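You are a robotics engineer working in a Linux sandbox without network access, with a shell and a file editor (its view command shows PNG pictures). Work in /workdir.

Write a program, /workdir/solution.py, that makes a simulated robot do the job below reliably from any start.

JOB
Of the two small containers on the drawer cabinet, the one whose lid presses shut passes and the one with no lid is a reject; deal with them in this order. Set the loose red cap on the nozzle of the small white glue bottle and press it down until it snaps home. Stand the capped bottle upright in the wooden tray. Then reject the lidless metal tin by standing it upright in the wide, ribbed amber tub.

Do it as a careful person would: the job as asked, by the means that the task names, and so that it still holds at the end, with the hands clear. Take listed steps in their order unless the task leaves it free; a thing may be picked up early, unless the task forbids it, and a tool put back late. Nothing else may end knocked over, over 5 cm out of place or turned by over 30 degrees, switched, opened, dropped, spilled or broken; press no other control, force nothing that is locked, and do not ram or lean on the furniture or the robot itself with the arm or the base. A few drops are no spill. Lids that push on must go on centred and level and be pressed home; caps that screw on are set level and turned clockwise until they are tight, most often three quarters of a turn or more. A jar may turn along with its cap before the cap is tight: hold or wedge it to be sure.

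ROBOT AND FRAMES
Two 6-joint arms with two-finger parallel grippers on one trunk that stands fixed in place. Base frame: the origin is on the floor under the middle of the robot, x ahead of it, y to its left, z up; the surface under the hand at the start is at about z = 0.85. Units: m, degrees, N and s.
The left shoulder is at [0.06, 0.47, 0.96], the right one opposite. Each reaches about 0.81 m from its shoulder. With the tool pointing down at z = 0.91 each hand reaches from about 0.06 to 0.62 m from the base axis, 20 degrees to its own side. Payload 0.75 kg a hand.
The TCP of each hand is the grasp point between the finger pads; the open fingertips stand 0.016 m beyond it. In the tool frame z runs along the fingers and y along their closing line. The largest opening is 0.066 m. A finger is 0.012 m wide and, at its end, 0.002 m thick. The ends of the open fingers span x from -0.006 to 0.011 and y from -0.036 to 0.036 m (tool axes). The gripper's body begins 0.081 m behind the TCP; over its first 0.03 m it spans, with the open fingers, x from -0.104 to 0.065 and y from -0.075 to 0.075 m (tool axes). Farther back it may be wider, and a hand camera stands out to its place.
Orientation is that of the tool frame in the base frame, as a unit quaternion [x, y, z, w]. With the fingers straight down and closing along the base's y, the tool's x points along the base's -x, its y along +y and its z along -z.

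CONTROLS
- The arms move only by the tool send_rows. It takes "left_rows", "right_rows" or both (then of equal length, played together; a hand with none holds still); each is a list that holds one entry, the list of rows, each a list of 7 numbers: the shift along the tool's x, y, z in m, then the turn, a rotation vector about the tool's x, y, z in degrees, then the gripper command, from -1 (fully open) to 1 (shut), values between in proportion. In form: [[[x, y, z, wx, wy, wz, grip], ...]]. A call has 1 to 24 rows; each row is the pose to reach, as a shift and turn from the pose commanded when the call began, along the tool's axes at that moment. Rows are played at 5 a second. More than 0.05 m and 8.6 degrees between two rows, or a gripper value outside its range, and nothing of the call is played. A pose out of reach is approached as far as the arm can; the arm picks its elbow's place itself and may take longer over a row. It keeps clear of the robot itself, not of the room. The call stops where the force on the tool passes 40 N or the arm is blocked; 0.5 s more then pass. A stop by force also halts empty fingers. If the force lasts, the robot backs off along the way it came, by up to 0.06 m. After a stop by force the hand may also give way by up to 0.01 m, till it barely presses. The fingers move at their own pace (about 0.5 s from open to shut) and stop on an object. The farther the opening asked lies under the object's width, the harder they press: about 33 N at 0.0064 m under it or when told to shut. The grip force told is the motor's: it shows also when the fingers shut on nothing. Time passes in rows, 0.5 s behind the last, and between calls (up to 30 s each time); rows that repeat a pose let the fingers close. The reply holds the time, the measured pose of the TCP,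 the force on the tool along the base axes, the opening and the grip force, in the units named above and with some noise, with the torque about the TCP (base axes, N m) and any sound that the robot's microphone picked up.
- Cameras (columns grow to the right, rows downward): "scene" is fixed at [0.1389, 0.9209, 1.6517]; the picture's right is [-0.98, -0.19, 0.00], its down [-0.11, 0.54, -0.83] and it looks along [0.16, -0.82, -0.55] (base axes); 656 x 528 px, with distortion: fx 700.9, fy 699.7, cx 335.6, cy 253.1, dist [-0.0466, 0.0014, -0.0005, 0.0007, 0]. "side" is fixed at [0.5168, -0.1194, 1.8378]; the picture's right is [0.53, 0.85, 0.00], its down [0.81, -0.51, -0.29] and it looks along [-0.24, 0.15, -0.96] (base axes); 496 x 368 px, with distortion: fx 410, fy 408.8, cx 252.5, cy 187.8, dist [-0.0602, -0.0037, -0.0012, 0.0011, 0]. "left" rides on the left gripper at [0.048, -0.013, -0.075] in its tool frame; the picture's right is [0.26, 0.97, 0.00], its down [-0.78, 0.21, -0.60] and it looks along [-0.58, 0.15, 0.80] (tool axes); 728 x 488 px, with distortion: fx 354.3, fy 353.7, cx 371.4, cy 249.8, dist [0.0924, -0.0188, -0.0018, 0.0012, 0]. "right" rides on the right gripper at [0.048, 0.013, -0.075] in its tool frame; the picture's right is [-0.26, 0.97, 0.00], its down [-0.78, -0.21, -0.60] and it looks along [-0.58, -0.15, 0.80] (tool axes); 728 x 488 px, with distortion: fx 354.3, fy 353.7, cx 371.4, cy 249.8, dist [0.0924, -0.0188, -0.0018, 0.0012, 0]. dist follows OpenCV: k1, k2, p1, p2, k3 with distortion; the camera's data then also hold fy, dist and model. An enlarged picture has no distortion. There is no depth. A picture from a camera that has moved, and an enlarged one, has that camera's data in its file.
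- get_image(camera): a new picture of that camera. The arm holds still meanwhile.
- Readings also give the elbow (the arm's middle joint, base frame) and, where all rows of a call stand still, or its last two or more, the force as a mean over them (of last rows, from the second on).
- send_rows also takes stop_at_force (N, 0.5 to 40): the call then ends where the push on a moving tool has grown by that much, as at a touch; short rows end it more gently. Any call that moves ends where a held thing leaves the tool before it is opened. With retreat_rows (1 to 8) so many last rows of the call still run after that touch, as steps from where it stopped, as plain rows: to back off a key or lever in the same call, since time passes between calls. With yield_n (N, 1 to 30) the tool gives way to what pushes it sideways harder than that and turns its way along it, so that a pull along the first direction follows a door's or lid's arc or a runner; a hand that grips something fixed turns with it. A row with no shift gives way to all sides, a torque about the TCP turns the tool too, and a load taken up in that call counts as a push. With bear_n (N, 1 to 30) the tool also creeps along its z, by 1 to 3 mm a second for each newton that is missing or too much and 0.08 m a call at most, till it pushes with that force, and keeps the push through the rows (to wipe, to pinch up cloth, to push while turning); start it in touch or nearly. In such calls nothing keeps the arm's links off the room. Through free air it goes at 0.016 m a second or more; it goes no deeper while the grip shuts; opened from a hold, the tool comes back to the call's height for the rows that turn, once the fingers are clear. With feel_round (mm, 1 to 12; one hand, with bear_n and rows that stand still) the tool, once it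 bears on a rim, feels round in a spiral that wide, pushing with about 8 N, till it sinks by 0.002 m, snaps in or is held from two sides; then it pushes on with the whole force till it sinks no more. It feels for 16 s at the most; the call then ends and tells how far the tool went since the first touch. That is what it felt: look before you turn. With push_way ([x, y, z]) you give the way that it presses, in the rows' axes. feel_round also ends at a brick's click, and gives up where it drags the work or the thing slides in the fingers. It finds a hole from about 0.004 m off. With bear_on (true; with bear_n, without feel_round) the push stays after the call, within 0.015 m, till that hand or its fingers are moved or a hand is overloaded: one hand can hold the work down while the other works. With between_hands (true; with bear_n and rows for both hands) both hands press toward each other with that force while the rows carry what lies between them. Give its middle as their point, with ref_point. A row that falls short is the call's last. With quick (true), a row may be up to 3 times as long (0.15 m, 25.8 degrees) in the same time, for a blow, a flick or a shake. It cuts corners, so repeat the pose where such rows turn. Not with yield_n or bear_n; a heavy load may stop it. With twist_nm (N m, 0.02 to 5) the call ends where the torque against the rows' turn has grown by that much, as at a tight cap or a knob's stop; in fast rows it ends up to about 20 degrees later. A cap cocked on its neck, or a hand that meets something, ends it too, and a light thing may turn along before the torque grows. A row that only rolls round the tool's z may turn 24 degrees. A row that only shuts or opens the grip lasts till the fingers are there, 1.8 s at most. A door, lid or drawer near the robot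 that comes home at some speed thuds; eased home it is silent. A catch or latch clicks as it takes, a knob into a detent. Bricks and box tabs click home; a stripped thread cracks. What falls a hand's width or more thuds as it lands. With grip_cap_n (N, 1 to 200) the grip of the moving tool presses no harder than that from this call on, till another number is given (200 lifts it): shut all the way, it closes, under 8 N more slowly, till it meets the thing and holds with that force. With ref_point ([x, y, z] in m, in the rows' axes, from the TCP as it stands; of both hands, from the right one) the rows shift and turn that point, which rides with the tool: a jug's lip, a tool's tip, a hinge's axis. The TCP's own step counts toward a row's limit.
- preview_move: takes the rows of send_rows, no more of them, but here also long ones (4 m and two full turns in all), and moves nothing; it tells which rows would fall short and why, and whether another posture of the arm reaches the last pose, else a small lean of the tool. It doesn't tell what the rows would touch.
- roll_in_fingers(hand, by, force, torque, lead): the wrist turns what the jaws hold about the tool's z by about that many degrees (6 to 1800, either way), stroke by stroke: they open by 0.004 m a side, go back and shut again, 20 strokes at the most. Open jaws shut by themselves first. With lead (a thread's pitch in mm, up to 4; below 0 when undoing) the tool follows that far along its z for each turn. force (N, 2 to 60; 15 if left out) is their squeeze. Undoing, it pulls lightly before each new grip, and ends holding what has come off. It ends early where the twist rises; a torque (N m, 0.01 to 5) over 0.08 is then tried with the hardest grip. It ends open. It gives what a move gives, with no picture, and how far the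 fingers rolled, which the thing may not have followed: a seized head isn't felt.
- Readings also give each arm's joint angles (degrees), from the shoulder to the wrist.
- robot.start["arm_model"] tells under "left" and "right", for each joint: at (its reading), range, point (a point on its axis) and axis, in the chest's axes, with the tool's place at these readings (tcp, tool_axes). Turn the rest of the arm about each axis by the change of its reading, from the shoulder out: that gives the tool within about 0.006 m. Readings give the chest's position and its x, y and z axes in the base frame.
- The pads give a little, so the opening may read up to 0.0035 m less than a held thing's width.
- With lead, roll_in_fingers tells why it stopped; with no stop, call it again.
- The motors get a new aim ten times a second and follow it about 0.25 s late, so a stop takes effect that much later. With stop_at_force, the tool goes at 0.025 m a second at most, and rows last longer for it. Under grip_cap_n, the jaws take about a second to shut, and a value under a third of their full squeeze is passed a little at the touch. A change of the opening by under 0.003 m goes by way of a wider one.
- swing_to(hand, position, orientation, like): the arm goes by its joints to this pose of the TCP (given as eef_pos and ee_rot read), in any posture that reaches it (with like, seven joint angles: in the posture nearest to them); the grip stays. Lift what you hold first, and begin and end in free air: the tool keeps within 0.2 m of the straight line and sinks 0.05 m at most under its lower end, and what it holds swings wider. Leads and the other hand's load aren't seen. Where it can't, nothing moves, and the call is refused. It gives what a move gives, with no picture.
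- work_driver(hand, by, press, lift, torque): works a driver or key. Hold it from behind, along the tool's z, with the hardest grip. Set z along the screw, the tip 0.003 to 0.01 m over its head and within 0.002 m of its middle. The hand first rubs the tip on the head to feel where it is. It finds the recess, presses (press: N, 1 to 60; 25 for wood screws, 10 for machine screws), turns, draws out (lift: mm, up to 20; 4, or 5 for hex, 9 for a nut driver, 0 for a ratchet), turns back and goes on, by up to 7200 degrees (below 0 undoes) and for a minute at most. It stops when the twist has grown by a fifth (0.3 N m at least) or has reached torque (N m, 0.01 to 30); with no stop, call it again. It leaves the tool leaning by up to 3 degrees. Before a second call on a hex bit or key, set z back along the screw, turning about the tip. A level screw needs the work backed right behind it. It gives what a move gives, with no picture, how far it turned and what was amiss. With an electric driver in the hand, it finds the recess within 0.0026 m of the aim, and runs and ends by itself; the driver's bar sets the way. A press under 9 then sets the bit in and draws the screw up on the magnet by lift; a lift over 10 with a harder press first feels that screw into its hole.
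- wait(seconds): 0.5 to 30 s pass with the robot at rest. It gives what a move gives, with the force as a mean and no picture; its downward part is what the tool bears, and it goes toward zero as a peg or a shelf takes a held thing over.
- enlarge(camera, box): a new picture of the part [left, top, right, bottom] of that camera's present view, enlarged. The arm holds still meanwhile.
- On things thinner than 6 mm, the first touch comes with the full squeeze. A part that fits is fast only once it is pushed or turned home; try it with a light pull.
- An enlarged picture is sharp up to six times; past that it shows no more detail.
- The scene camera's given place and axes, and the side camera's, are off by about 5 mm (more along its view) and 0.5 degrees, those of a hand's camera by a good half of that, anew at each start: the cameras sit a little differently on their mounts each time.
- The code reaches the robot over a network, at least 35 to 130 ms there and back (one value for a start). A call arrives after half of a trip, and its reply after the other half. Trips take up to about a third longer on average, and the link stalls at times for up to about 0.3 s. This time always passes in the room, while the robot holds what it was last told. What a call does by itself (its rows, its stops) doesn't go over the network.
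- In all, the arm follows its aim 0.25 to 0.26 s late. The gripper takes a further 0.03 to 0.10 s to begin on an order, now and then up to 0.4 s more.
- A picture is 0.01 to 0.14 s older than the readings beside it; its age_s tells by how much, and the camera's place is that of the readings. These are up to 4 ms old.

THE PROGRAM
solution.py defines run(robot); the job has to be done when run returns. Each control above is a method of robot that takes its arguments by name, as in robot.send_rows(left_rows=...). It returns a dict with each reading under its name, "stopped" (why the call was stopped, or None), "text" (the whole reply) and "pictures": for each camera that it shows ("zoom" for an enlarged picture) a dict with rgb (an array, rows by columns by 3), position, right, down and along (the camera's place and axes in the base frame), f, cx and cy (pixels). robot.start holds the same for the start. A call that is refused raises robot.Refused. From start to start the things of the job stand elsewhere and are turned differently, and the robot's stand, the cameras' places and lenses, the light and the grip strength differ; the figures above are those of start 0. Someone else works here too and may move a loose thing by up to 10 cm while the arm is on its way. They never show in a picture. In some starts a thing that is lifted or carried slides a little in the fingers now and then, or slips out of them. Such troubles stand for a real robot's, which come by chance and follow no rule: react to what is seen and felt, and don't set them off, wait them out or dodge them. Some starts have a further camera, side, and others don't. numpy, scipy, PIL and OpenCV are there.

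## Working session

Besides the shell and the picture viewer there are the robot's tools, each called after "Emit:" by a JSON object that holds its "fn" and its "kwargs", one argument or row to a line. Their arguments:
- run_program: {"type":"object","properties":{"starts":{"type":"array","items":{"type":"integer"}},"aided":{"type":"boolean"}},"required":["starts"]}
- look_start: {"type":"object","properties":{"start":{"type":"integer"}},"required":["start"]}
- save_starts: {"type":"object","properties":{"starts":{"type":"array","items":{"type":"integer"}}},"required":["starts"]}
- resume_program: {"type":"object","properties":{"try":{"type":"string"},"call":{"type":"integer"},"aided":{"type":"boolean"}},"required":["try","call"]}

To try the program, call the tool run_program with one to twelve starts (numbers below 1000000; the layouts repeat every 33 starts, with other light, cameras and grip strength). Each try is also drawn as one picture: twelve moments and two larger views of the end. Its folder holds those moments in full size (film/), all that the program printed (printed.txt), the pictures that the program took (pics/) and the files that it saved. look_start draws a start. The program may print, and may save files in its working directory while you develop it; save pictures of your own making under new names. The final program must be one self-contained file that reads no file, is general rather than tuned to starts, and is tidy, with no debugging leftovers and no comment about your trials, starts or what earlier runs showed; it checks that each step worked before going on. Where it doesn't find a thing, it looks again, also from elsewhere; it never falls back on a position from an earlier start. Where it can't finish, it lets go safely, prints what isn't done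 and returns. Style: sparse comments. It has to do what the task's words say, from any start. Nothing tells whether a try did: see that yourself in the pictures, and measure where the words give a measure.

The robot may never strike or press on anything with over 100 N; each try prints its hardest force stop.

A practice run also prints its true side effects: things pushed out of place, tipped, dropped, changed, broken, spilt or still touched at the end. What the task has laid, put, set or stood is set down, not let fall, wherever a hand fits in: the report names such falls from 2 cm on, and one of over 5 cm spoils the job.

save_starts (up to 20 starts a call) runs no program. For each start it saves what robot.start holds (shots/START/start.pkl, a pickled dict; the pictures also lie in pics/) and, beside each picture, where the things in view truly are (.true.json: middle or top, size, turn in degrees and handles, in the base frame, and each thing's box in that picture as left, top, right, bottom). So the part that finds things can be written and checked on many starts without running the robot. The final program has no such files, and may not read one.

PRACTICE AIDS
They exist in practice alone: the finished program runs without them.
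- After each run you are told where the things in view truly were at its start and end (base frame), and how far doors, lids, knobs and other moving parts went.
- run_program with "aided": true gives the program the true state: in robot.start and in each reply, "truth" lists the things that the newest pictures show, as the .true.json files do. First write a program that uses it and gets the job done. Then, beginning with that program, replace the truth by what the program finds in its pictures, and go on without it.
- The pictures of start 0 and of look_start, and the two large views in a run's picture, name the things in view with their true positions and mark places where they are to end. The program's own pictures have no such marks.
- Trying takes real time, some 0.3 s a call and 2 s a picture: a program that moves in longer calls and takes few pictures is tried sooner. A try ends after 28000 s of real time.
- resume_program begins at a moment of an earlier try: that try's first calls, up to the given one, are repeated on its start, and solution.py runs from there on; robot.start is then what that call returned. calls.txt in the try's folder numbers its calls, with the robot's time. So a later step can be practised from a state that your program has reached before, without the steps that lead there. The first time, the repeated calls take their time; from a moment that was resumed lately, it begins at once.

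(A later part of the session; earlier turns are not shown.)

Emit:
{"fn": "run_program", "kwargs": {
  "starts": [15,16,4],
  "aided": true
}}

```text
start 15: the program ran to its end; ended at 79 s after 46 calls; force stops 0; side effects: spare thin glue/cap is still touched; picture: runs/010_start15/film.png
truly, at the start (base frame, m): labelled thin-glue bottle middle [0.37, -0.089, 0.902], turned 34.0 degrees; wooden tray top [0.417, -0.24, 0.858], turned 88.0 degrees; swab tin middle [0.305, 0.155, 0.9], turned -109.0 degrees; wax tub top [0.547, 0.061, 0.862], turned -65.0 degrees; nozzle cap middle [0.297, 0.0, 0.862], turned 90.0 degrees; wooden tray middle [0.417, -0.24, 0.875], turned 90.0 degrees; amber glue tub middle [0.547, 0.061, 0.907], turned -65.0 degrees; lid middle [0.48, 0.42, 1.033], turned -100.0 degrees; top abrasives cabinet drawer middle [0.471, -0.08, 0.719], slid to 0.0 (shut 0.0, open 0.385); wood-glue bottle middle [0.48, 0.42, 0.944], turned -100.0 degrees
truly, at the end (base frame, m): labelled thin-glue bottle middle [0.37, -0.089, 0.902], turned 34.0 degrees; wooden tray top [0.417, -0.24, 0.858], turned 88.0 degrees; swab tin middle [0.305, 0.155, 0.9], turned -109.0 degrees; wax tub top [0.547, 0.061, 0.862], turned -65.0 degrees; nozzle cap middle [0.37, -0.088, 0.973], turned 78.0 degrees; wooden tray middle [0.417, -0.24, 0.875], turned 90.0 degrees; amber glue tub middle [0.547, 0.061, 0.907], turned -65.0 degrees; top abrasives cabinet drawer middle [0.471, -0.08, 0.719], slid to 0.0 (shut 0.0, open 0.385); teaspoon middle [0.617, -0.33, 0.857], turned 90.0 degrees; second abrasives cabinet drawer middle [0.471, -0.08, 0.573], slid to 0.0 (shut 0.0, open 0.385); lid middle [0.48, 0.42, 1.033], turned -100.0 degrees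; wood-glue bottle middle [0.48, 0.42, 0.944], turned -100.0 degrees
truly, parts that move: top abrasives cabinet drawer slides from 0 (shut) to 385 (open) mm: 0 at the start, 0 to 0 on the way, 0 at the end; second abrasives cabinet drawer slides from 0 (shut) to 385 (open) mm: 0 at the start, 0 to 0 on the way, 0 at the end
565 cap s1.00 c1.00 v1.00 miss [-0.14 -0.66  0.5 ] [-0.02  0.35 15.51] z1.4
   [25] right f1553 cap s1.00 c1.00 v1.00 miss [-0.15 -0.3   0.37] [ 0.03  0.24 12.73] z0.6
d0 tub[ 4.07 11.56  0.3 ] tray[-1.69  9.66 -0.01] tin[-0.91  7.74  0.15] bottle[-2.6   3.19 -1.  ] cap[-0.66  6.16 -0.04] {'left': array([0., 0., 0., 0., 0., 0.]), 'right': array([ 1.09,  0.15,  0.17, -3.22, -0.25, -0.3 ])}
grip 0.0106 32.6
held [ 8.35 -0.38 24.87] [-0.27  0.   -0.96]
   [27] right f1739 cap s0.94 c0.92 v1.00 miss [-0.3  -0.73  0.24] [ 0.34  0.05 21.63] z0.5
   [29] right f1722 cap s0.99 c0.88 v1.00 miss [-0.21 -0.29  0.41] [ 0.47 -0.39 13.35] z0.6
held [ 8.85 -0.39 24.53] [-0.26 -0.   -0.97] 0.0106
lifted tub[ 4.08 11.58  0.3 ] tray[-1.68  9.68 -0.01] tin[-0.9   7.76  0.15] bottle[-2.59  3.21 -1.  ] cap[-0.41  6.02  0.5 ] {'left': array([0., 0., 0., 0., 0., 0.]), 'right': array([ 1.09,  0.15,  0.17, -3.22, -0.24, -0.3 ])}
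   [32] right f354 tin s0.12 c0.17 v0.28 miss [ 32.85 -17.9   23.86] [-0.19 -0.26  0.  ] z6.1
   [32] right f354 bottle s0.85 c1.00 v0.81 miss [3.91 0.91 4.08] [ 1.15 -1.09 -0.  ] z1.7
   [32] right f354 cap s0.78 c0.96 v1.00 miss [ 0.6   0.37 -0.92] [1.74 0.6  2.97] z1.5
   [34] left f354 tray s0.57 c0.48 v0.86 miss [  1.79 -17.53  12.84] [-1.71  0.18  0.53] z0.8
   [34] left f354 bottle s0.92 c0.94 v1.00 miss [-3.22  8.82  4.76] [-0.34  0.38  0.  ] z1.3
  settled 0.012 [ 0.03 -0.65  0.02]
   [38] right f1889 cap s0.98 c0.86 v0.97 miss [-0.27 -0.21  0.41] [ 0.09 -0.23 18.72] z0.5
   [39] right f546 bottle s0.78 c1.00 v0.76 miss [-0.08 -0.38  1.05] [ 0.53 -0.4  -0.  ] z0.9
rel right [  0.9    0.02 114.36] [ 0.06  0.29 57.3 ] true [  0.   0. 118.] 1
   [40] left f916 bottle s0.86 c1.00 v1.00 miss [ 0.31  0.06 -0.36] [-0.09  0.1   0.  ] z0.5
   [40] left f916 cap s1.00 c0.33 v0.40 miss [  7.15 -11.48  -2.8 ] [-0.65 -1.03  1.13] z1.5
rel left [  0.44  -0.35 114.83] [-0.07  0.2  57.3 ] true [  0.   0. 118.] 1
  settled 0.004 [-0.24  0.34  0.84]
   [42] right f1889 cap s0.96 c0.87 v0.97 miss [-0.08 -0.05  0.12] [ 0.06 -0.13 14.69] z0.2
   [43] right f552 bottle s0.78 c1.00 v0.72 miss [-0.4  -0.16  0.31] [-0.07  0.32 -0.  ] z0.6
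rel right [  0.51   0.92 107.29] [ 0.   -0.15 57.3 ] true [  0.   1. 111.] 0
   [44] left f973 bottle s0.84 c1.00 v1.00 miss [-0.01  0.39 -0.02] [-0.02  0.22  0.  ] z0.7
   [44] left f973 cap s0.96 c0.33 v0.37 miss [  8.09 -11.06  -3.42] [-0.55 -0.25  1.62] z1.0
rel left [  0.4    0.82 107.43] [-0.02 -0.17 57.3 ] true [  0.   1. 111.] 0

start 16: the program ran to its end; ended at 74 s after 43 calls; force stops 0; side effects: spare thin glue/cap is still touched; picture: runs/010_start16/film.png
truly, at the start (base frame, m): labelled thin-glue bottle middle [0.422, -0.07, 0.902], turned 24.0 degrees; wooden tray top [0.592, -0.19, 0.858], turned 88.0 degrees; swab tin middle [0.4, 0.172, 0.9], turned 4.0 degrees; wax tub top [0.668, 0.154, 0.862], turned 141.0 degrees; nozzle cap middle [0.472, 0.05, 0.862], turned 90.0 degrees; wooden tray middle [0.592, -0.19, 0.875], turned 90.0 degrees; lid middle [0.53, 0.47, 1.033], turned -100.0 degrees
truly, at the end (base frame, m): labelled thin-glue bottle middle [0.422, -0.07, 0.902], turned 24.0 degrees; wooden tray top [0.592, -0.19, 0.858], turned 88.0 degrees; swab tin middle [0.4, 0.172, 0.9], turned 4.0 degrees; wax tub top [0.668, 0.154, 0.862], turned 141.0 degrees; nozzle cap middle [0.422, -0.071, 0.972], turned 87.0 degrees; wooden tray middle [0.592, -0.19, 0.875], turned 90.0 degrees; top abrasives cabinet drawer middle [0.521, -0.03, 0.719], slid to 0.0 (shut 0.0, open 0.385); amber glue tub middle [0.668, 0.154, 0.907], turned 141.0 degrees; second abrasives cabinet drawer middle [0.521, -0.03, 0.573], slid to 0.0 (shut 0.0, open 0.385); teaspoon middle [0.792, -0.28, 0.857], turned 90.0 degrees
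truly, parts that move: top abrasives cabinet drawer slides from 0 (shut) to 385 (open) mm: 0 at the start, 0 to 0 on the way, 0 at the end; second abrasives cabinet drawer slides from 0 (shut) to 385 (open) mm: 0 at the start, 0 to 0 on the way, 0 at the end
t f1656 cap s0.77 c1.00 v1.00 miss [-0.02 -0.13 -0.46] [-2.97  4.09 -2.49] z3.4
d0 tub[0.   2.81 0.49] tray[ 2.87 -0.79 -0.01] tin[-2.34  1.14  0.14] bottle[-2.23  1.93 -0.96] cap[-2.39  2.21 -0.26] {'left': array([0., 0., 0., 0., 0., 0.]), 'right': array([ 0.52,  0.1 ,  0.15, -1.23,  0.76, -2.86])}
grip 0.0103 33.4
held [ 8.78 -0.16 23.05] [-0.49 -0.   -0.87]
   [20] right f1808 cap s0.82 c0.89 v0.94 miss [-1.24 -1.34  0.57] [ -1.52   0.54 -15.8 ] z1.0
   [22] right f1790 cap s0.91 c0.89 v0.94 miss [-1.19 -1.23  1.02] [ 1.99 -1.23  2.53] z1.7
held [ 9.96 -0.07 21.85] [-0.49 -0.   -0.87] 0.0103
lifted tub[0.06 2.87 0.49] tray[ 2.92 -0.73 -0.01] tin[-2.3   1.2   0.14] bottle[-2.19  1.98 -0.96] cap[-2.4   1.6   0.23] {'left': array([0., 0., 0., 0., 0., 0.]), 'right': array([ 0.52,  0.09,  0.15, -1.23,  0.78, -2.86])}
   [25] right f354 tray s0.61 c0.49 v0.43 miss [-13.68  -0.11   9.87] [0.81 2.16 0.84] z1.4
   [25] right f354 tin s0.90 c0.61 v0.61 miss [-2.07 -0.5   0.58] [-0.41 -0.02  0.  ] z0.5
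   [25] right f354 bottle s0.86 c0.72 v0.32 miss [1.7  0.71 0.78] [ 0.57 -0.34 -0.  ] z1.2
   [25] right f354 cap s0.90 c0.96 v1.00 miss [ 1.46  1.12 -1.12] [-3.46  3.57 -8.32] z1.7
   [27] left f354 tray s0.59 c0.38 v0.80 miss [-0.86 -9.87  3.91] [-1.03 -0.32  0.41] z0.5
   [27] left f354 bottle s0.93 c1.00 v1.00 miss [-2.21  2.07  6.62] [-0.24  0.62  0.  ] z1.3
  settled 0.012 [ 0.2  -0.32  0.62]
   [30] right f1790 cap s0.92 c0.88 v0.94 miss [-0.93 -0.78  0.73] [ 0.82 -1.27  3.68] z1.3
   [31] right f417 bottle s0.96 c1.00 v0.40 miss [-0.33 -0.56  0.57] [ 0.44  0.   -0.  ] z0.5
rel right [  1.76  -0.03 115.03] [-0.67 -0.29 57.29] true [  1.   0. 118.] 1
   [32] left f932 bottle s0.86 c1.00 v1.00 miss [ 0.21  0.06 -0.2 ] [-0.48 -0.4   0.  ] z0.8
   [32] left f932 cap s0.98 c0.33 v0.38 miss [ 12.44 -16.19  -6.04] [-1.19  0.09  0.65] z2.1
rel left [  1.46  -0.21 114.48] [-0.86 -0.33 57.29] true [  0.   0. 118.] 1
  settled 0.004 [-0.8  -1.    0.28]
   [39] right f1790 cap s0.92 c0.90 v0.94 miss [-0.56 -0.48  0.45] [ 0.92 -0.85  2.93] z1.0
   [40] right f440 bottle s0.98 c1.00 v0.41 miss [-0.02  0.07 -0.3 ] [ 0.34 -0.05 -0.  ] z0.4
rel right [  1.11  -0.26 106.5 ] [-0.11 -0.17 57.3 ] true [  0.  -1. 110.] 1
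   [41] left f1002 bottle s0.85 c1.00 v1.00 miss [-0.8   1.03  1.04] [-0.35  0.1   0.  ] z0.9
   [41] left f1002 cap s0.49 c0.33 v0.51 miss [ 11.85 -14.8  -12.45] [-1.14  1.33  0.1 ] z8.7
rel left [  1.03  -0.32 106.46] [-0.17 -0.21 57.3 ] true [  0.  -1. 110.] 1

start 4: the program ran to its end; ended at 77 s after 45 calls; force stops 0; side effects: spare thin glue/cap is still touched; picture: runs/010_start4/film.png
truly, at the start (base frame, m): labelled thin-glue bottle middle [0.362, -0.048, 0.902], turned -74.0 degrees; wooden tray top [0.544, -0.29, 0.858], turned 88.0 degrees; swab tin middle [0.316, 0.073, 0.9], turned -92.0 degrees; wax tub top [0.55, 0.05, 0.862], turned 91.0 degrees; nozzle cap middle [0.424, -0.05, 0.862], turned 90.0 degrees; amber glue tub middle [0.55, 0.05, 0.907], turned 91.0 degrees; lid middle [0.48, 0.37, 1.033], turned -100.0 degrees; wooden tray middle [0.544, -0.29, 0.875], turned 90.0 degrees; wood-glue bottle middle [0.48, 0.37, 0.944], turned -100.0 degrees; top abrasives cabinet drawer middle [0.471, -0.13, 0.719], slid to 0.0 (shut 0.0, open 0.385)
truly, at the end (base frame, m): labelled thin-glue bottle middle [0.362, -0.048, 0.902], turned -74.0 degrees; wooden tray top [0.544, -0.29, 0.858], turned 88.0 degrees; swab tin middle [0.316, 0.073, 0.9], turned -92.0 degrees; wax tub top [0.55, 0.05, 0.862], turned 91.0 degrees; nozzle cap middle [0.361, -0.048, 0.971], turned 30.0 degrees; amber glue tub middle [0.55, 0.05, 0.907], turned 91.0 degrees; top abrasives cabinet drawer middle [0.471, -0.13, 0.719], slid to 0.0 (shut 0.0, open 0.385); wooden tray middle [0.544, -0.29, 0.875], turned 90.0 degrees; lid middle [0.48, 0.37, 1.033], turned -100.0 degrees; wood-glue bottle middle [0.48, 0.37, 0.944], turned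 -100.0 degrees; second abrasives cabinet drawer middle [0.471, -0.13, 0.573], slid to 0.0 (shut 0.0, open 0.385)
truly, parts that move: top abrasives cabinet drawer slides from 0 (shut) to 385 (open) mm: 0 at the start, 0 to 0 on the way, 0 at the end; second abrasives cabinet drawer slides from 0 (shut) to 385 (open) mm: 0 at the start, 0 to 0 on the way, 0 at the end
.8
   [24] right f1709 cap s0.92 c1.00 v0.95 miss [ 0.11 -0.45  0.16] [-0.32 -0.26 15.11] z0.5
d0 tub[ 3.8  -1.65  0.27] tray[ 2.35 -1.41  0.  ] tin[0.71 2.21 0.15] bottle[ 1.16 -1.05 -0.65] cap[ 1.23 -1.27 -0.35] {'left': array([0., 0., 0., 0., 0., 0.]), 'right': array([-0.27,  0.58,  0.4 , -1.65,  0.01,  2.4 ])}
grip 0.0109 21.8
held [12.88 -0.04 21.23] [-0.64  0.   -0.77]
   [26] right f1708 cap s0.98 c1.00 v0.91 miss [ 0.9  -1.93 -0.21] [ 2.14  1.05 -4.49] z1.4
   [28] right f1678 cap s0.95 c1.00 v0.94 miss [ 0.14 -0.83  0.37] [-0.53 -0.01  4.22] z0.7
held [14.11 -0.17 20.62] [-0.62 -0.01 -0.78] 0.0109
lifted tub[ 3.8  -1.61  0.27] tray[ 2.36 -1.36  0.  ] tin[0.73 2.24 0.15] bottle[ 1.18 -1.01 -0.64] cap[ 1.82 -2.14  0.51] {'left': array([0., 0., 0., 0., 0., 0.]), 'right': array([-0.28,  0.58,  0.4 , -1.67,  0.  ,  2.42])}
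   [31] right f354 tub s0.50 c0.99 v0.62 miss [ -4.15  -1.53 -26.81] [ 3.   -0.23 -0.  ] z1.8
   [31] right f354 tin s0.93 c0.90 v0.57 miss [10.8  -0.1  19.35] [ 1.9  -1.97 -0.  ] z4.7
   [31] right f354 cap s0.75 c1.00 v1.00 miss [ 0.3  -0.01 -0.15] [-2.2   1.88  6.78] z1.2
   [33] left f354 tray s0.64 c0.52 v0.99 miss [-22.88 -28.79  -0.6 ] [ 2.21 -3.74 -5.37] z1.3
   [33] left f354 tin s0.91 c0.85 v0.72 miss [2.84 2.82 3.7 ] [0.68 0.28 0.  ] z0.9
   [33] left f354 bottle s0.88 c1.00 v1.00 miss [0.71 2.91 3.31] [ 0.43  0.4  -0.  ] z1.9
   [33] left f354 cap s0.56 c0.32 v0.83 miss [  8.28  -9.61 -17.27] [-4.58 -1.54 -1.09] z5.1
  settled 0.012 [-0.04  0.45  0.79]
   [36] right f1678 cap s0.95 c0.93 v0.93 miss [-0.76 -0.72  0.46] [ 0.67 -0.68  2.18] z1.0
rel right [ -0.9    1.37 115.4 ] [-0.26 -0.32 57.29] true [ -2.   1. 114.] 3
   [38] left f965 bottle s0.88 c1.00 v1.00 miss [-2.17  4.1   3.62] [ 0.26  0.43 -0.  ] z2.7
   [38] left f965 cap s0.95 c0.44 v0.44 miss [  9.24 -11.48  -6.48] [-1.01  4.14  4.02] z2.6
rel left [ -2.14   1.18 112.17] [ 0.15 -0.32 57.29] true [ -2.   1. 114.] 3
  settled 0.004 [-0.33 -0.08  0.5 ]
   [41] right f1678 cap s0.93 c0.97 v0.93 miss [-0.61 -0.58  0.36] [ 0.68 -0.91  4.82] z0.9
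   [42] right f392 bottle s0.98 c0.94 v0.32 miss [2.5  1.28 1.4 ] [ 0.82 -2.64  0.  ] z3.0
rel right [ -2.19  -0.11 105.92] [ 0.67 -0.14 57.29] true [ -1.   0. 109.] 3
   [43] left f1022 bottle s0.87 c1.00 v1.00 miss [-1.2   1.7   1.41] [ 0.32 -0.1  -0.  ] z1.1
   [43] left f1022 cap s0.46 c0.39 v0.61 miss [-3.7   4.43 -5.86] [-2.7   0.95  0.26] z9.8
rel left [ -2.06   0.04 105.65] [ 0.66 -0.13 57.29] true [ -1.   0. 109.] 3
```

```bash
cd /workdir && ls && wc -l src/*.py dev/*.py && cat src/a_geom.py
```

```text
dev
pics
runs
shots
solution.py
src
start0
v
   196 src/a_geom.py
   117 src/b_shapes.py
   168 src/c_view.py
    91 src/d_search.py
    90 src/e_bodies.py
   111 src/f_arm.py
   137 src/g_rig.py
    98 src/h_plan.py
    22 dev/col.py
    19 dev/common.py
    72 dev/exp1.py
    27 dev/exp2.py
    20 dev/exp3.py
    14 dev/fing.py
    64 dev/kin.py
    22 dev/meas.py
     8 dev/sh.py
    62 dev/shapefit.py
  1008 dev/sol.py
     6 dev/sub.py
    15 dev/t_cam.py
    31 dev/t_fing.py
    20 dev/t_hand.py
    23 dev/t_mv.py
     8 dev/t_off.py
    12 dev/t_search.py
    18 dev/t_stiff.py
     7 dev/t_z.py
    54 dev/viz.py
    34 dev/wrap.py
  2574 total
"""Cap the glue bottle, stand it in the tray, then stand the open tin in the tub."""
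from functools import lru_cache

import cv2
import numpy as np
from scipy.ndimage import maximum_filter
from scipy.spatial.transform import Rotation

MM = 1e-3
TABLE = 0.85
UP = np.array([0.0, 0.0, 1.0])
SIDE = {"left": -1, "right": 1}


class Trouble(Exception):
    """A step has gone wrong."""


class Stopped(Trouble):
    """The robot ended a move early."""


# ---------------------------------------------------------------- geometry

def unit(v):
    return v / np.maximum(np.linalg.norm(v, axis=-1, keepdims=True), 1e-12)


def turn(vector):
    return Rotation.from_rotvec(vector).as_matrix()


def rotvec(R):
    return Rotation.from_matrix(R).as_rotvec()


def rot_y(a):
    c, s = np.cos(a), np.sin(a)
    return np.array([[c, 0, s], [0, 1, 0], [-s, 0, c]])


def rot_z(a):
    c, s = np.cos(a), np.sin(a)
    return np.array([[c, -s, 0], [s, c, 0], [0, 0, 1]])


def angle(a, b):
    return np.degrees(np.arccos(np.clip(unit(a) @ unit(b), -1, 1)))


def align(a, b):
    """The smallest rotation that takes direction a to direction b."""
    return turn(unit(np.cross(a, b)) * np.radians(angle(a, b)))


def pointing(yaw, tilt):
    """Tool axes with a level closing line, leaning from straight down toward yaw (degrees)."""
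    return rot_z(np.radians(yaw)) @ rot_y(np.radians(180 - tilt))


class Pose:
    def __init__(self, p, R=None):
        self.p = np.array(p, float)
        self.R = np.eye(3) if R is None else R

    def __mul__(self, other):
        return Pose(self.p + self.R @ other.p, self.R @ other.R)

    def __call__(self, points):
        return self.p + np.asarray(points, float) @ self.R.T

    def inv(self):
        return Pose(-self.R.T @ self.p, self.R.T)

    def shifted(self, shift):
        return Pose(self.p + shift, self.R)

    def turned(self, R, about):
        return Pose(about + R @ (self.p - about), R @ self.R)

    def toward(self, other, t):
        return Pose(self.p + t * (other.p - self.p), turn(t * rotvec(other.R @ self.R.T)) @ self.R)

    def gap(self, other):
        return np.linalg.norm(other.p - self.p), np.degrees(np.linalg.norm(rotvec(other.R @ self.R.T)))

    @property
    def axis(self):
        return self.R[:, 2]


# ---------------------------------------------------------------- the robot's shape

UPPER_ARM, FOREARM, WRIST_TO_TCP = np.array([0.05955, 0, 0.3]), 0.3, 0.1997
JOINT_LOW = np.array([-170, -95, 6, -170, -100, -170])
JOINT_HIGH = np.array([170, 68, 170, 170, 120, 170])
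FULL_OPEN, REACH = 0.066, 0.594


def shoulder(hand):
    return np.array([0.06, -0.47 * SIDE[hand], 0.96])


def forward(hand, joints):
    """Tool pose, elbow and wrist for six joint angles."""
    q, s = np.radians(joints), SIDE[hand]
    R = rot_z(s * q[0]) @ rot_y(q[1])
    elbow = shoulder(hand) + R @ UPPER_ARM
    R = R @ rot_y(q[2])
    wrist = elbow + FOREARM * R[:, 2]
    R = R @ rot_z(s * q[3]) @ rot_y(q[4]) @ rot_z(s * q[5])
    return Pose(wrist + WRIST_TO_TCP * R[:, 2], R), elbow, wrist


def inverse(hand, tool, near=None):
    """Elbow-up joint angles for a tool pose, or None beyond reach."""
    s, upper = SIDE[hand], np.linalg.norm(UPPER_ARM)
    w = tool.p - WRIST_TO_TCP * tool.axis - shoulder(hand)
    d = np.linalg.norm(w)
    if not 0.1 < d < upper + FOREARM - 1e-4:
        return None
    waist, line = np.arctan2(w[1], w[0]), np.arctan2(np.hypot(w[0], w[1]), w[2])
    lift = line - np.arccos((upper ** 2 + d * d - FOREARM ** 2) / (2 * upper * d))
    lift -= np.arctan2(UPPER_ARM[0], UPPER_ARM[2])
    fore = line + np.arccos((FOREARM ** 2 + d * d - upper ** 2) / (2 * FOREARM * d))
    M = (rot_z(waist) @ rot_y(fore)).T @ tool.R
    options = [np.degrees([s * waist, lift, fore - lift, s * np.arctan2(k * M[1, 2], k * M[0, 2]),
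                           k * np.arccos(np.clip(M[2, 2], -1, 1)), s * np.arctan2(k * M[2, 1], -k * M[2, 0])])
               for k in (1, -1)]
    return options[0] if near is None else min(options, key=lambda q: np.abs(q - near).sum())


def jacobian(hand, joints, point):
    """How a point that rides with the tool shifts (m) and turns (rad) for a degree of each joint."""
    tool, elbow, wrist = forward(hand, joints)
    s, across = SIDE[hand], rot_z(SIDE[hand] * np.radians(joints[0]))[:, 1]
    pitch = tool.R @ rot_z(-s * np.radians(joints[5]))[:, 1]
    axes = np.radians([s * UP, across, across, s * unit(wrist - elbow), pitch, s * tool.axis])
    return np.c_[np.cross(axes, point - np.array([shoulder(hand)] * 2 + [elbow] + [wrist] * 3)), axes].T


def stretch(hand, tool):
    return np.linalg.norm(tool.p - WRIST_TO_TCP * tool.axis - shoulder(hand))


def within_reach(hand, tool, pivot):
    """The pose, leaned about the pivot as far as it takes to bring the wrist within reach."""
    for _ in range(4):
        wrist = tool.p - WRIST_TO_TCP * tool.axis
        lever = np.cross(wrist - pivot, unit(shoulder(hand) - wrist))
        excess = max(stretch(hand, tool) - REACH, 0)
        tool = tool.turned(turn(unit(lever) * min(excess / max(np.linalg.norm(lever), 0.02), 0.2)), pivot)
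    return tool


def block(x, y, z):
    return np.array([[a, b, c] for a in x for b in y for c in z], float)


def hand_parts(hand, opening):
    """Eight corners for each convex part of the hand, fingers first, in the tool frame."""
    half, eye = opening / MM / 2, 13 * SIDE[hand]
    parts = []
    for s in (-1, 1):
        tip = block((-2.6, 7.8), (s * half, s * (half + 2.4)), (16,))
        root = block((-25.5, 24), (s * (half + 5), s * (half + 30)), (-50,))
        parts.append(np.stack([tip, root], 1).reshape(8, 3))
    parts += [block((-27, 32), (s * (half + 5), s * (half + 28)), (-50, -75)) for s in (-1, 1)]
    parts += [block((-20, 30), (-77, 77), (-75, -105)), block((25, 67), (eye - 11, eye + 11), (-74, -98)),
              block((-36, 28), (-27, 27), (-105, -140)), block((-32, 32), (-32, 32), (-140, -230)),
              block((-113, -36), (-27, 27), (-106, -148))]
    return np.array(parts) * MM


@lru_cache(maxsize=None)
def hand_points(hand, opening):
    """Points that cover the fingers, and points that cover the rest of the hand."""
    points = []
    for k, part in enumerate(hand_parts(hand, opening)):
        c = part.reshape(2, 2, 2, 3)
        spans = [np.ptp(c, axis=i).max() for i in range(3)]
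        t = [np.linspace(0, 1, int(span / (0.009 if k < 2 else 0.016)) + 2) for span in spans]
        w = [np.c_[1 - u, u] for u in t]
        grid = np.einsum("ai,bj,ck,ijkx->abcx", *w, c)
        skin = np.ones(grid.shape[:3], bool)
        skin[1:-1, 1:-1, 1:-1] = False
        points.append(grid[skin])
    return np.vstack(points[:2]), np.vstack(points[2:])


def arm_balls(hand, joints):
    """Centres and radii of balls that cover the arm up to the wrist."""
    _, elbow, wrist = forward(hand, joints)
    t = np.linspace(0, 1, 11)[:, None]
    centres = np.vstack([shoulder(hand) + t * (elbow - shoulder(hand)), elbow + t * (wrist - elbow)])
    return centres, np.r_[np.full(9, 0.05), np.full(4, 0.07), np.full(9, 0.045)]
```

```bash
cd /workdir && cat src/b_shapes.py src/c_view.py
```

```text
# ---------------------------------------------------------------- the things' shapes

class Round:
    """A solid of revolution about z, standing on z = 0, in mm: profile and hollow are (r, z); rings are
    (r, z, rounding), where a rounded rim faces up (+) or down (-) and shows only in outline."""

    def __init__(self, name, error, profile, rings, hollow=None):
        self.name, self.error = name, error * MM
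        self.bore, self.floor = np.array(hollow or (0, 0)) * MM
        self.profile = np.array(profile, float) * MM
        self.rings = np.array(rings, float) * MM
        self.radius, self.height = self.profile.max(0)
        length = np.r_[0, np.cumsum(np.linalg.norm(np.diff(self.profile, axis=0), axis=1))]
        at = (np.arange(48) + 0.5) / 48 * length[-1]
        line = lambda s: np.c_[np.interp(s, length, self.profile[:, 0]), np.interp(s, length, self.profile[:, 1])]
        slope = unit(line(at + 0.2 * MM) - line(at - 0.2 * MM))
        self.side, self.side_normal = line(at), np.c_[slope[:, 1], -slope[:, 0]]

    def width_at(self, z):
        return np.interp(z, self.profile[:, 1], self.profile[:, 0])

    def distance(self, points):
        """Roughly how far points (own frame) lie outside the solid; negative inside."""
        r, z = np.hypot(points[..., 0], points[..., 1]), points[..., 2]
        out, over = r - self.width_at(z), np.maximum(z - self.height, -z)
        solid = np.where((out > 0) & (over > 0), np.hypot(out, over), np.maximum(out, over))
        if not self.bore:
            return solid
        inside = np.minimum(np.hypot(self.bore - r, np.maximum(over, 0)), z - self.floor)
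        return np.where((r < self.bore) & (z > self.floor), inside, solid)

    def edges(self, eye):
        """Points on the outline and the rims as seen from eye, each with the normal of its plane of sight."""
        d, bearing = np.hypot(eye[0], eye[1]) + 1e-9, np.arctan2(eye[1], eye[0])
        (r, z), (nr, nz) = self.side.T, self.side_normal.T
        cos = (nr * r - nz * (eye[2] - z)) / (np.maximum(nr, 1e-6) * d)
        ok = np.abs(cos) < 0.98
        points, normals = [], []
        for s in (-1, 1):
            a = bearing + s * np.arccos(cos[ok])
            points.append(np.c_[r[ok] * np.cos(a), r[ok] * np.sin(a), z[ok]])
            normals.append(np.c_[nr[ok] * np.cos(a), nr[ok] * np.sin(a), nz[ok]])
        for radius, height, rounding in self.rings:
            a = np.linspace(0, 2 * np.pi, int(np.clip(48 * radius / self.radius, 12, 48)), endpoint=False)
            ring = np.c_[radius * np.cos(a), radius * np.sin(a), np.full(len(a), height)]
            normal = unit(np.cross(np.c_[-np.sin(a), np.cos(a), 0 * a], ring - eye))
            normal *= np.sign((normal * ring)[:, :2].sum(1, keepdims=True) + 1e-12)
            ok = normal[:, 2] * rounding >= 0
            points.append((ring + abs(rounding) * normal)[ok])
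            normals.append(normal[ok])
        return np.vstack(points), np.vstack(normals)

    def hull(self):
        a = np.linspace(0, 2 * np.pi, 16, endpoint=False)
        z = np.linspace(0, self.height, int(self.height / 0.015) + 2)
        r = self.width_at(z)[:, None]
        return np.stack([r * np.cos(a), r * np.sin(a), z[:, None] + 0 * a], -1).reshape(-1, 3)


class Tray:
    name, half, height, wall, floor = "tray", np.array([0.085, 0.105]), 0.05, 0.009, 0.008
    radius, error = 0.135, 1.5 * MM

    def distance(self, points):
        side, z = np.abs(points[..., :2]) - self.half, points[..., 2]
        out = np.where(side.max(-1) > 0, np.linalg.norm(np.maximum(side, 0), axis=-1), side.max(-1))
        off, over = np.maximum(out, -out - self.wall), z - self.height
        walls = np.where((off > 0) & (over > 0), np.hypot(off, over), np.maximum(off, over))
        return np.minimum(walls, np.maximum(out, z - self.floor))

    def edges(self, eye):
        points, ways = [], []
        t = np.linspace(-0.9, 0.9, 14)
        for (a, b), z in ((self.half, self.height - MM), (self.half - self.wall, self.height - MM), (self.half, 0)):
            for s in (-1, 1):
                points += [np.c_[t * a, s * b + 0 * t, z + 0 * t], np.c_[s * a + 0 * t, t * b, z + 0 * t]]
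                ways += [np.tile([1, 0, 0], (14, 1)), np.tile([0, 1, 0], (14, 1))]
        points = np.vstack(points)
        return points, unit(np.cross(np.vstack(ways), points - eye))

    def hull(self):
        return block((-self.half[0], 0, self.half[0]), (-self.half[1], 0, self.half[1]), (0, self.height))


class Fingers:
    """The edges by which a hand's camera sees its own fingertips, in the tool frame."""
    radius, height = 0.03, 0.0
    CORNERS = np.array([[-18.2, 4.3, -29], [-2.4, 0, 16], [7.4, 0, 16], [7.4, 2.4, 16], [16.6, 21.4, -29]]) * MM

    def __init__(self, opening):
        t = np.linspace(0.08, 0.92, 12)[:, None]
        points, ways, outward = [], [], []
        for s in (-1, 1):
            corners = (self.CORNERS + [0, opening / 2, 0]) * [1, s, 1]
            for i, out in ((0, [-1, -s, 0]), (1, [0, -s, 1]), (3, [1, 0, 1])):
                points.append(corners[i] + t * (corners[i + 1] - corners[i]))
                ways.append(np.tile(corners[i + 1] - corners[i], (12, 1)))
                outward.append(np.tile(out, (12, 1)))
        self.points, self.ways, self.outward = np.vstack(points), np.vstack(ways), np.vstack(outward)

    def distance(self, points):
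        return np.ones(points.shape[:-1])

    def edges(self, eye):
        normals = unit(np.cross(self.ways, self.points - eye))
        return self.points, normals * np.sign((normals * self.outward).sum(1, keepdims=True))


CAP = Round("cap", 0.08, [(5.9, 0), (5.9, 24)], [(5.4, 0.5, -0.5), (5.4, 23.5, 0.5)])
BOTTLE = Round("bottle", 0.2, [(14.5, 0), (16.5, 3), (16.5, 42.4), (15.3, 48.1), (13.7, 53.8), (9.5, 61.6),
                               (6.95, 66.6), (6.5, 74.2), (3, 78.4), (1.4, 102)], [(16.5, 7.2, 0), (16.5, 38.6, 0), (1.4, 102, 0)])
TIN = Round("tin", 0.35, [(29.7, 0), (31.7, 3), (31.7, 100.3)], [(31.5, 2, 0), (31, 100.3, 0)])
TUB = Round("tub", 1.0, [(91.5, 0), (91.8, 12), (90, 75), (87.3, 112), (84, 114.5)],
            [(91.5, 1, 0), (91, 37.8, 0), (89.5, 75, 0), (87.3, 112, 0), (75.7, 113.3, 0)], (75, 12))
TRAY = Tray()


# ---------------------------------------------------------------- pictures

HIDDEN, OWN_FINGERS, FREE = range(3)


class View:
    """An undistorted picture with its camera pose (x right, y down, z along)."""

    def __init__(self, picture, wood=None):
        rgb = picture["rgb"]
        self.f, self.centre = picture["f"], np.array([picture["cx"], picture["cy"]])
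        self.size = np.array(rgb.shape[1::-1])
        self.open, self.needs = np.full(rgb.shape[:2], FREE, np.uint8), FREE
        self.raw = np.array([[self.f, 0, self.centre[0]], [0, picture.get("fy", self.f), self.centre[1]], [0, 0, 1]])
        self.dist = np.array(picture.get("dist", np.zeros(5)), float)
        if self.dist.any():
            K = self.raw.copy()
            K[1, 1] = self.f
            maps = cv2.initUndistortRectifyMap(self.raw, self.dist, None, K, tuple(self.size), cv2.CV_32FC1)
            rgb = cv2.remap(rgb, *maps, cv2.INTER_CUBIC, borderMode=cv2.BORDER_REPLICATE)
            self.open = cv2.remap(self.open, *maps, cv2.INTER_NEAREST)
        self.rgb = rgb
        u, _, v = np.linalg.svd(np.c_[picture["right"], picture["down"], picture["along"]])
        self.pose = Pose(picture["position"], u @ v)
        log = np.log(cv2.GaussianBlur(rgb.astype(np.float32), (0, 0), 0.7) + 8)
        self.colour = np.dstack([log[..., 0] - log[..., 1], log[..., 2] - log[..., 1], log[..., 1]])
        self.wood = self.wood_colour() if wood is None else wood

    def wood_colour(self):
        """Median colour of the bench top, against which all other colours are judged."""
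        pixels = self.project(block(np.arange(0.3, 0.72, 0.004), np.arange(-0.4, 0.3, 0.004), (TABLE,)))
        c = self.sample(self.colour, pixels[self.sees(pixels)])
        c = c[(c[:, 2] > 4.3) & (c[:, 0] > 0.0) & (c[:, 0] < 0.3) & (c[:, 1] < -0.08) & (c[:, 1] > -0.45)]
        if len(c) < 100:
            return np.array([0.13, -0.21, 4.95])
        counts, a, b = np.histogram2d(c[:, 0], c[:, 1], 37, [(0, 0.37), (-0.45, -0.08)])
        i, j = np.unravel_index(cv2.GaussianBlur(counts, (0, 0), 1.5).argmax(), counts.shape)
        return np.median(c[np.hypot(c[:, 0] - a[i], c[:, 1] - b[j]) < 0.05], axis=0)

    def project(self, points):
        c = (points - self.pose.p) @ self.pose.R
        depth = c[..., 2:]
        return np.where(depth > 0.004, self.f * c[..., :2] / np.maximum(depth, 0.004) + self.centre, -1e4)

    def sample(self, image, pixels):
        flat = pixels.reshape(-1, 2).astype(np.float32)
        flat = np.pad(flat, ((0, -len(flat) % 512 or 512), (0, 0))).reshape(-1, 512, 2)
        out = cv2.remap(image, flat, None, cv2.INTER_LINEAR, borderMode=cv2.BORDER_REPLICATE)
        return out.reshape(-1, *image.shape[2:])[:pixels.size // 2].reshape(*pixels.shape[:-1], *image.shape[2:])

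    def sees(self, pixels):
        inside = ((pixels > 2) & (pixels < self.size - 3)).all(-1)
        at = np.clip(np.rint(pixels).astype(int), 0, self.size - 1)
        return inside & (self.open[at[..., 1], at[..., 0]] >= self.needs)

    def hide(self, corners, margin, level=HIDDEN):
        """Mask the convex body with these corners, grown by margin metres."""
        depth = (corners - self.pose.p) @ self.pose.axis
        front, back = corners[depth > 0.006], corners[depth <= 0.006]
        if not len(front):
            return
        da, db = depth[depth > 0.006][:, None], depth[depth <= 0.006][None]
        cut = front[:, None] + (back[None] - front[:, None]) * ((da - 0.005) / (da - db))[..., None]
        pixels = np.clip(self.project(np.vstack([front, cut.reshape(-1, 3)])), -2e4, 2e4)
        hull = cv2.convexHull(np.rint(pixels).astype(np.int32))
        mask = cv2.fillConvexPoly(np.full_like(self.open, FREE), hull, level)
        cv2.polylines(mask, [hull], True, level, int(np.clip(2 * margin * self.f / depth.max(), 1, 200)))
        self.open = np.minimum(self.open, mask)

    def box_round(self, points):
        """The box in the camera's own picture that holds these points."""
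        c = (points - self.pose.p) @ self.pose.R
        c[:, :2] = np.clip(c[:, :2] / np.maximum(c[:, 2:], 0.01), -1.2, 1.2)
        c[:, 2] = 1
        pixels = cv2.projectPoints(c, np.zeros(3), np.zeros(3), self.raw, self.dist)[0][:, 0]
        low, high = pixels.min(0), pixels.max(0)
        half = np.minimum(np.maximum((high - low) / 2, self.size / 13), self.size / 2)
        middle = np.clip((low + high) / 2, half, self.size - half)
        return [int(v) for v in (*np.ceil(middle - half), *np.floor(middle + half))]

    def find_edges(self, pixels, normals, reach):
        """Offset along each normal of the likeliest colour edge within reach pixels, and its strength."""
        step = max(0.5, reach / 14)
        n = int(np.ceil(reach / step)) + 2
        across = np.arange(-n, n + 1) * step
        along = np.array([-2, -1, 0, 1, 2]) * min(max(0.8, step), 2.0)
        tangents = normals[:, ::-1] * [1, -1]
        at = (pixels[:, None, None] + across[None, :, None, None] * normals[:, None, None]
              + along[None, None, :, None] * tangents[:, None, None])
        strip = self.sample(self.colour, at).mean(2) * [2.5, 2.5, 1]
        k = 1 if step >= 0.9 else 2
        padded = np.pad(strip, ((0, 0), (k, k), (0, 0)), "edge")
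        jump = np.linalg.norm(padded[:, 2 * k:] - padded[:, :-2 * k], axis=2)
        left, mid, right = jump[:, :-2], jump[:, 1:-1], jump[:, 2:]
        merit = np.where((mid >= left) & (mid >= right), np.minimum(mid, 0.5), 0)
        best = (merit * np.exp(-0.5 * (across[1:-1] / (0.75 * reach)) ** 2)).argmax(1)
        i = np.arange(len(pixels))
        l, m, r = left[i, best], mid[i, best], right[i, best]
        offset = across[1:-1][best] + step * np.clip(0.5 * (l - r) / np.minimum(l - 2 * m + r, -1e-9), -1, 1)
        return offset, merit[i, best]


def hidden(points, eye, things):
    """Which points lie behind one of the (shape, pose) things as seen from eye."""
    out = np.zeros(len(points), bool)
    ways = unit(eye - points)
    for shape, pose in things:
        middle = pose([0, 0, shape.height / 2])
        span = np.hypot(shape.radius, shape.height / 2)
        far = ((middle - points) * ways).sum(1)[:, None] + np.linspace(-span, span, 48)
        way = pose.inv()(points[:, None] + far[..., None] * ways[:, None])
        out |= ((shape.distance(way) < -0.02 * shape.radius) & (far > 0.05 * span)).any(1)
    return out


def outline(view, shape, pose, others):
    """Visible model edges: points, their pixels and their normals in the picture."""
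    points, normals = shape.edges(pose.inv()(view.pose.p))
    points, normals = pose(points), unit((normals @ pose.R.T @ view.pose.R)[:, :2])
    pixels = view.project(points)
    own = ~hidden(points, view.pose.p, [(shape, pose)])
    keep = own & view.sees(pixels) & ~hidden(points, view.pose.p, others)
    return points[keep], pixels[keep], normals[keep], keep.sum() / max(own.sum(), 1)


class Fit:
    """A fitted pose; support is the share of the visible edges that the picture bears out.
    The edges alone would move it on by pull, with the covariance scatter."""

    def __init__(self, pose, support=0.0, seen=0.0, pull=None, scatter=None):
        self.pose, self.support, self.seen, self.pull, self.scatter = pose, support, seen, pull, scatter
        self.colour = 0.0

    @property
    def merit(self):
        return self.support * ramp(self.colour, 0, 0.6) * ramp(self.seen, 0.1, 0.6)


def freedom(shift, lean):
    """The covariance of a pose that may be off by shift metres and lean degrees."""
    return np.diag(np.r_[np.broadcast_to(shift, 3), np.radians(np.broadcast_to(lean, 3))] ** 2)


def refine(view, shape, pose, doubt, slack, others=()):
    """Fit a pose, whose covariance is doubt, to the picture's edges from slack metres off."""
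    pivot, prior = np.array([0, 0, shape.height / 2]), np.linalg.inv(doubt)
    first, scale = pose, view.f / max((pose(pivot) - view.pose.p) @ view.pose.axis, 0.02)
    fine = float(np.clip(0.3 * MM * scale, 1.2, 3.0))
    for reach in np.r_[np.geomspace(max(slack * scale, 2 * fine), 2 * fine, 6), 2 * fine, 1.5 * fine]:
        points, pixels, normals, seen = outline(view, shape, pose, others)
        if len(points) < 12:
            return Fit(first)
        offset, strength = view.find_edges(pixels, normals, reach)
        c, centre = (points - view.pose.p) @ view.pose.R, pose(pivot)
        slope = view.f / c[:, 2:] * np.c_[normals, -(normals * c[:, :2]).sum(1) / c[:, 2]] @ view.pose.R.T
        J = np.c_[slope, np.cross(points - centre, slope)]
        done = np.r_[centre - first(pivot), rotvec(pose.R @ first.R.T)]
        trust, step = np.clip((strength - 0.02) / 0.12, 0, 1), np.zeros(6)
        for width in (1.5, 1.0, 0.7, 0.5):
            w = trust * np.maximum(1 - ((offset - J @ step) / (width * reach)) ** 2, 0) ** 2 / (0.4 * reach) ** 2
            step = np.linalg.solve((J.T * w) @ J + prior, J.T @ (w * offset) - prior @ done)
        pose = pose.turned(turn(step[3:]), centre).shifted(step[:3])
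    rest = offset - J @ step
    support = ((np.abs(rest) < 0.7 * fine) * ramp(strength, 0.02, 0.08)).mean()
    scatter = np.linalg.inv((J.T * w) @ J + np.linalg.inv(freedom(0.1, 40)))
    return Fit(pose, support, seen, scatter @ J.T @ (w * rest), scatter)
```

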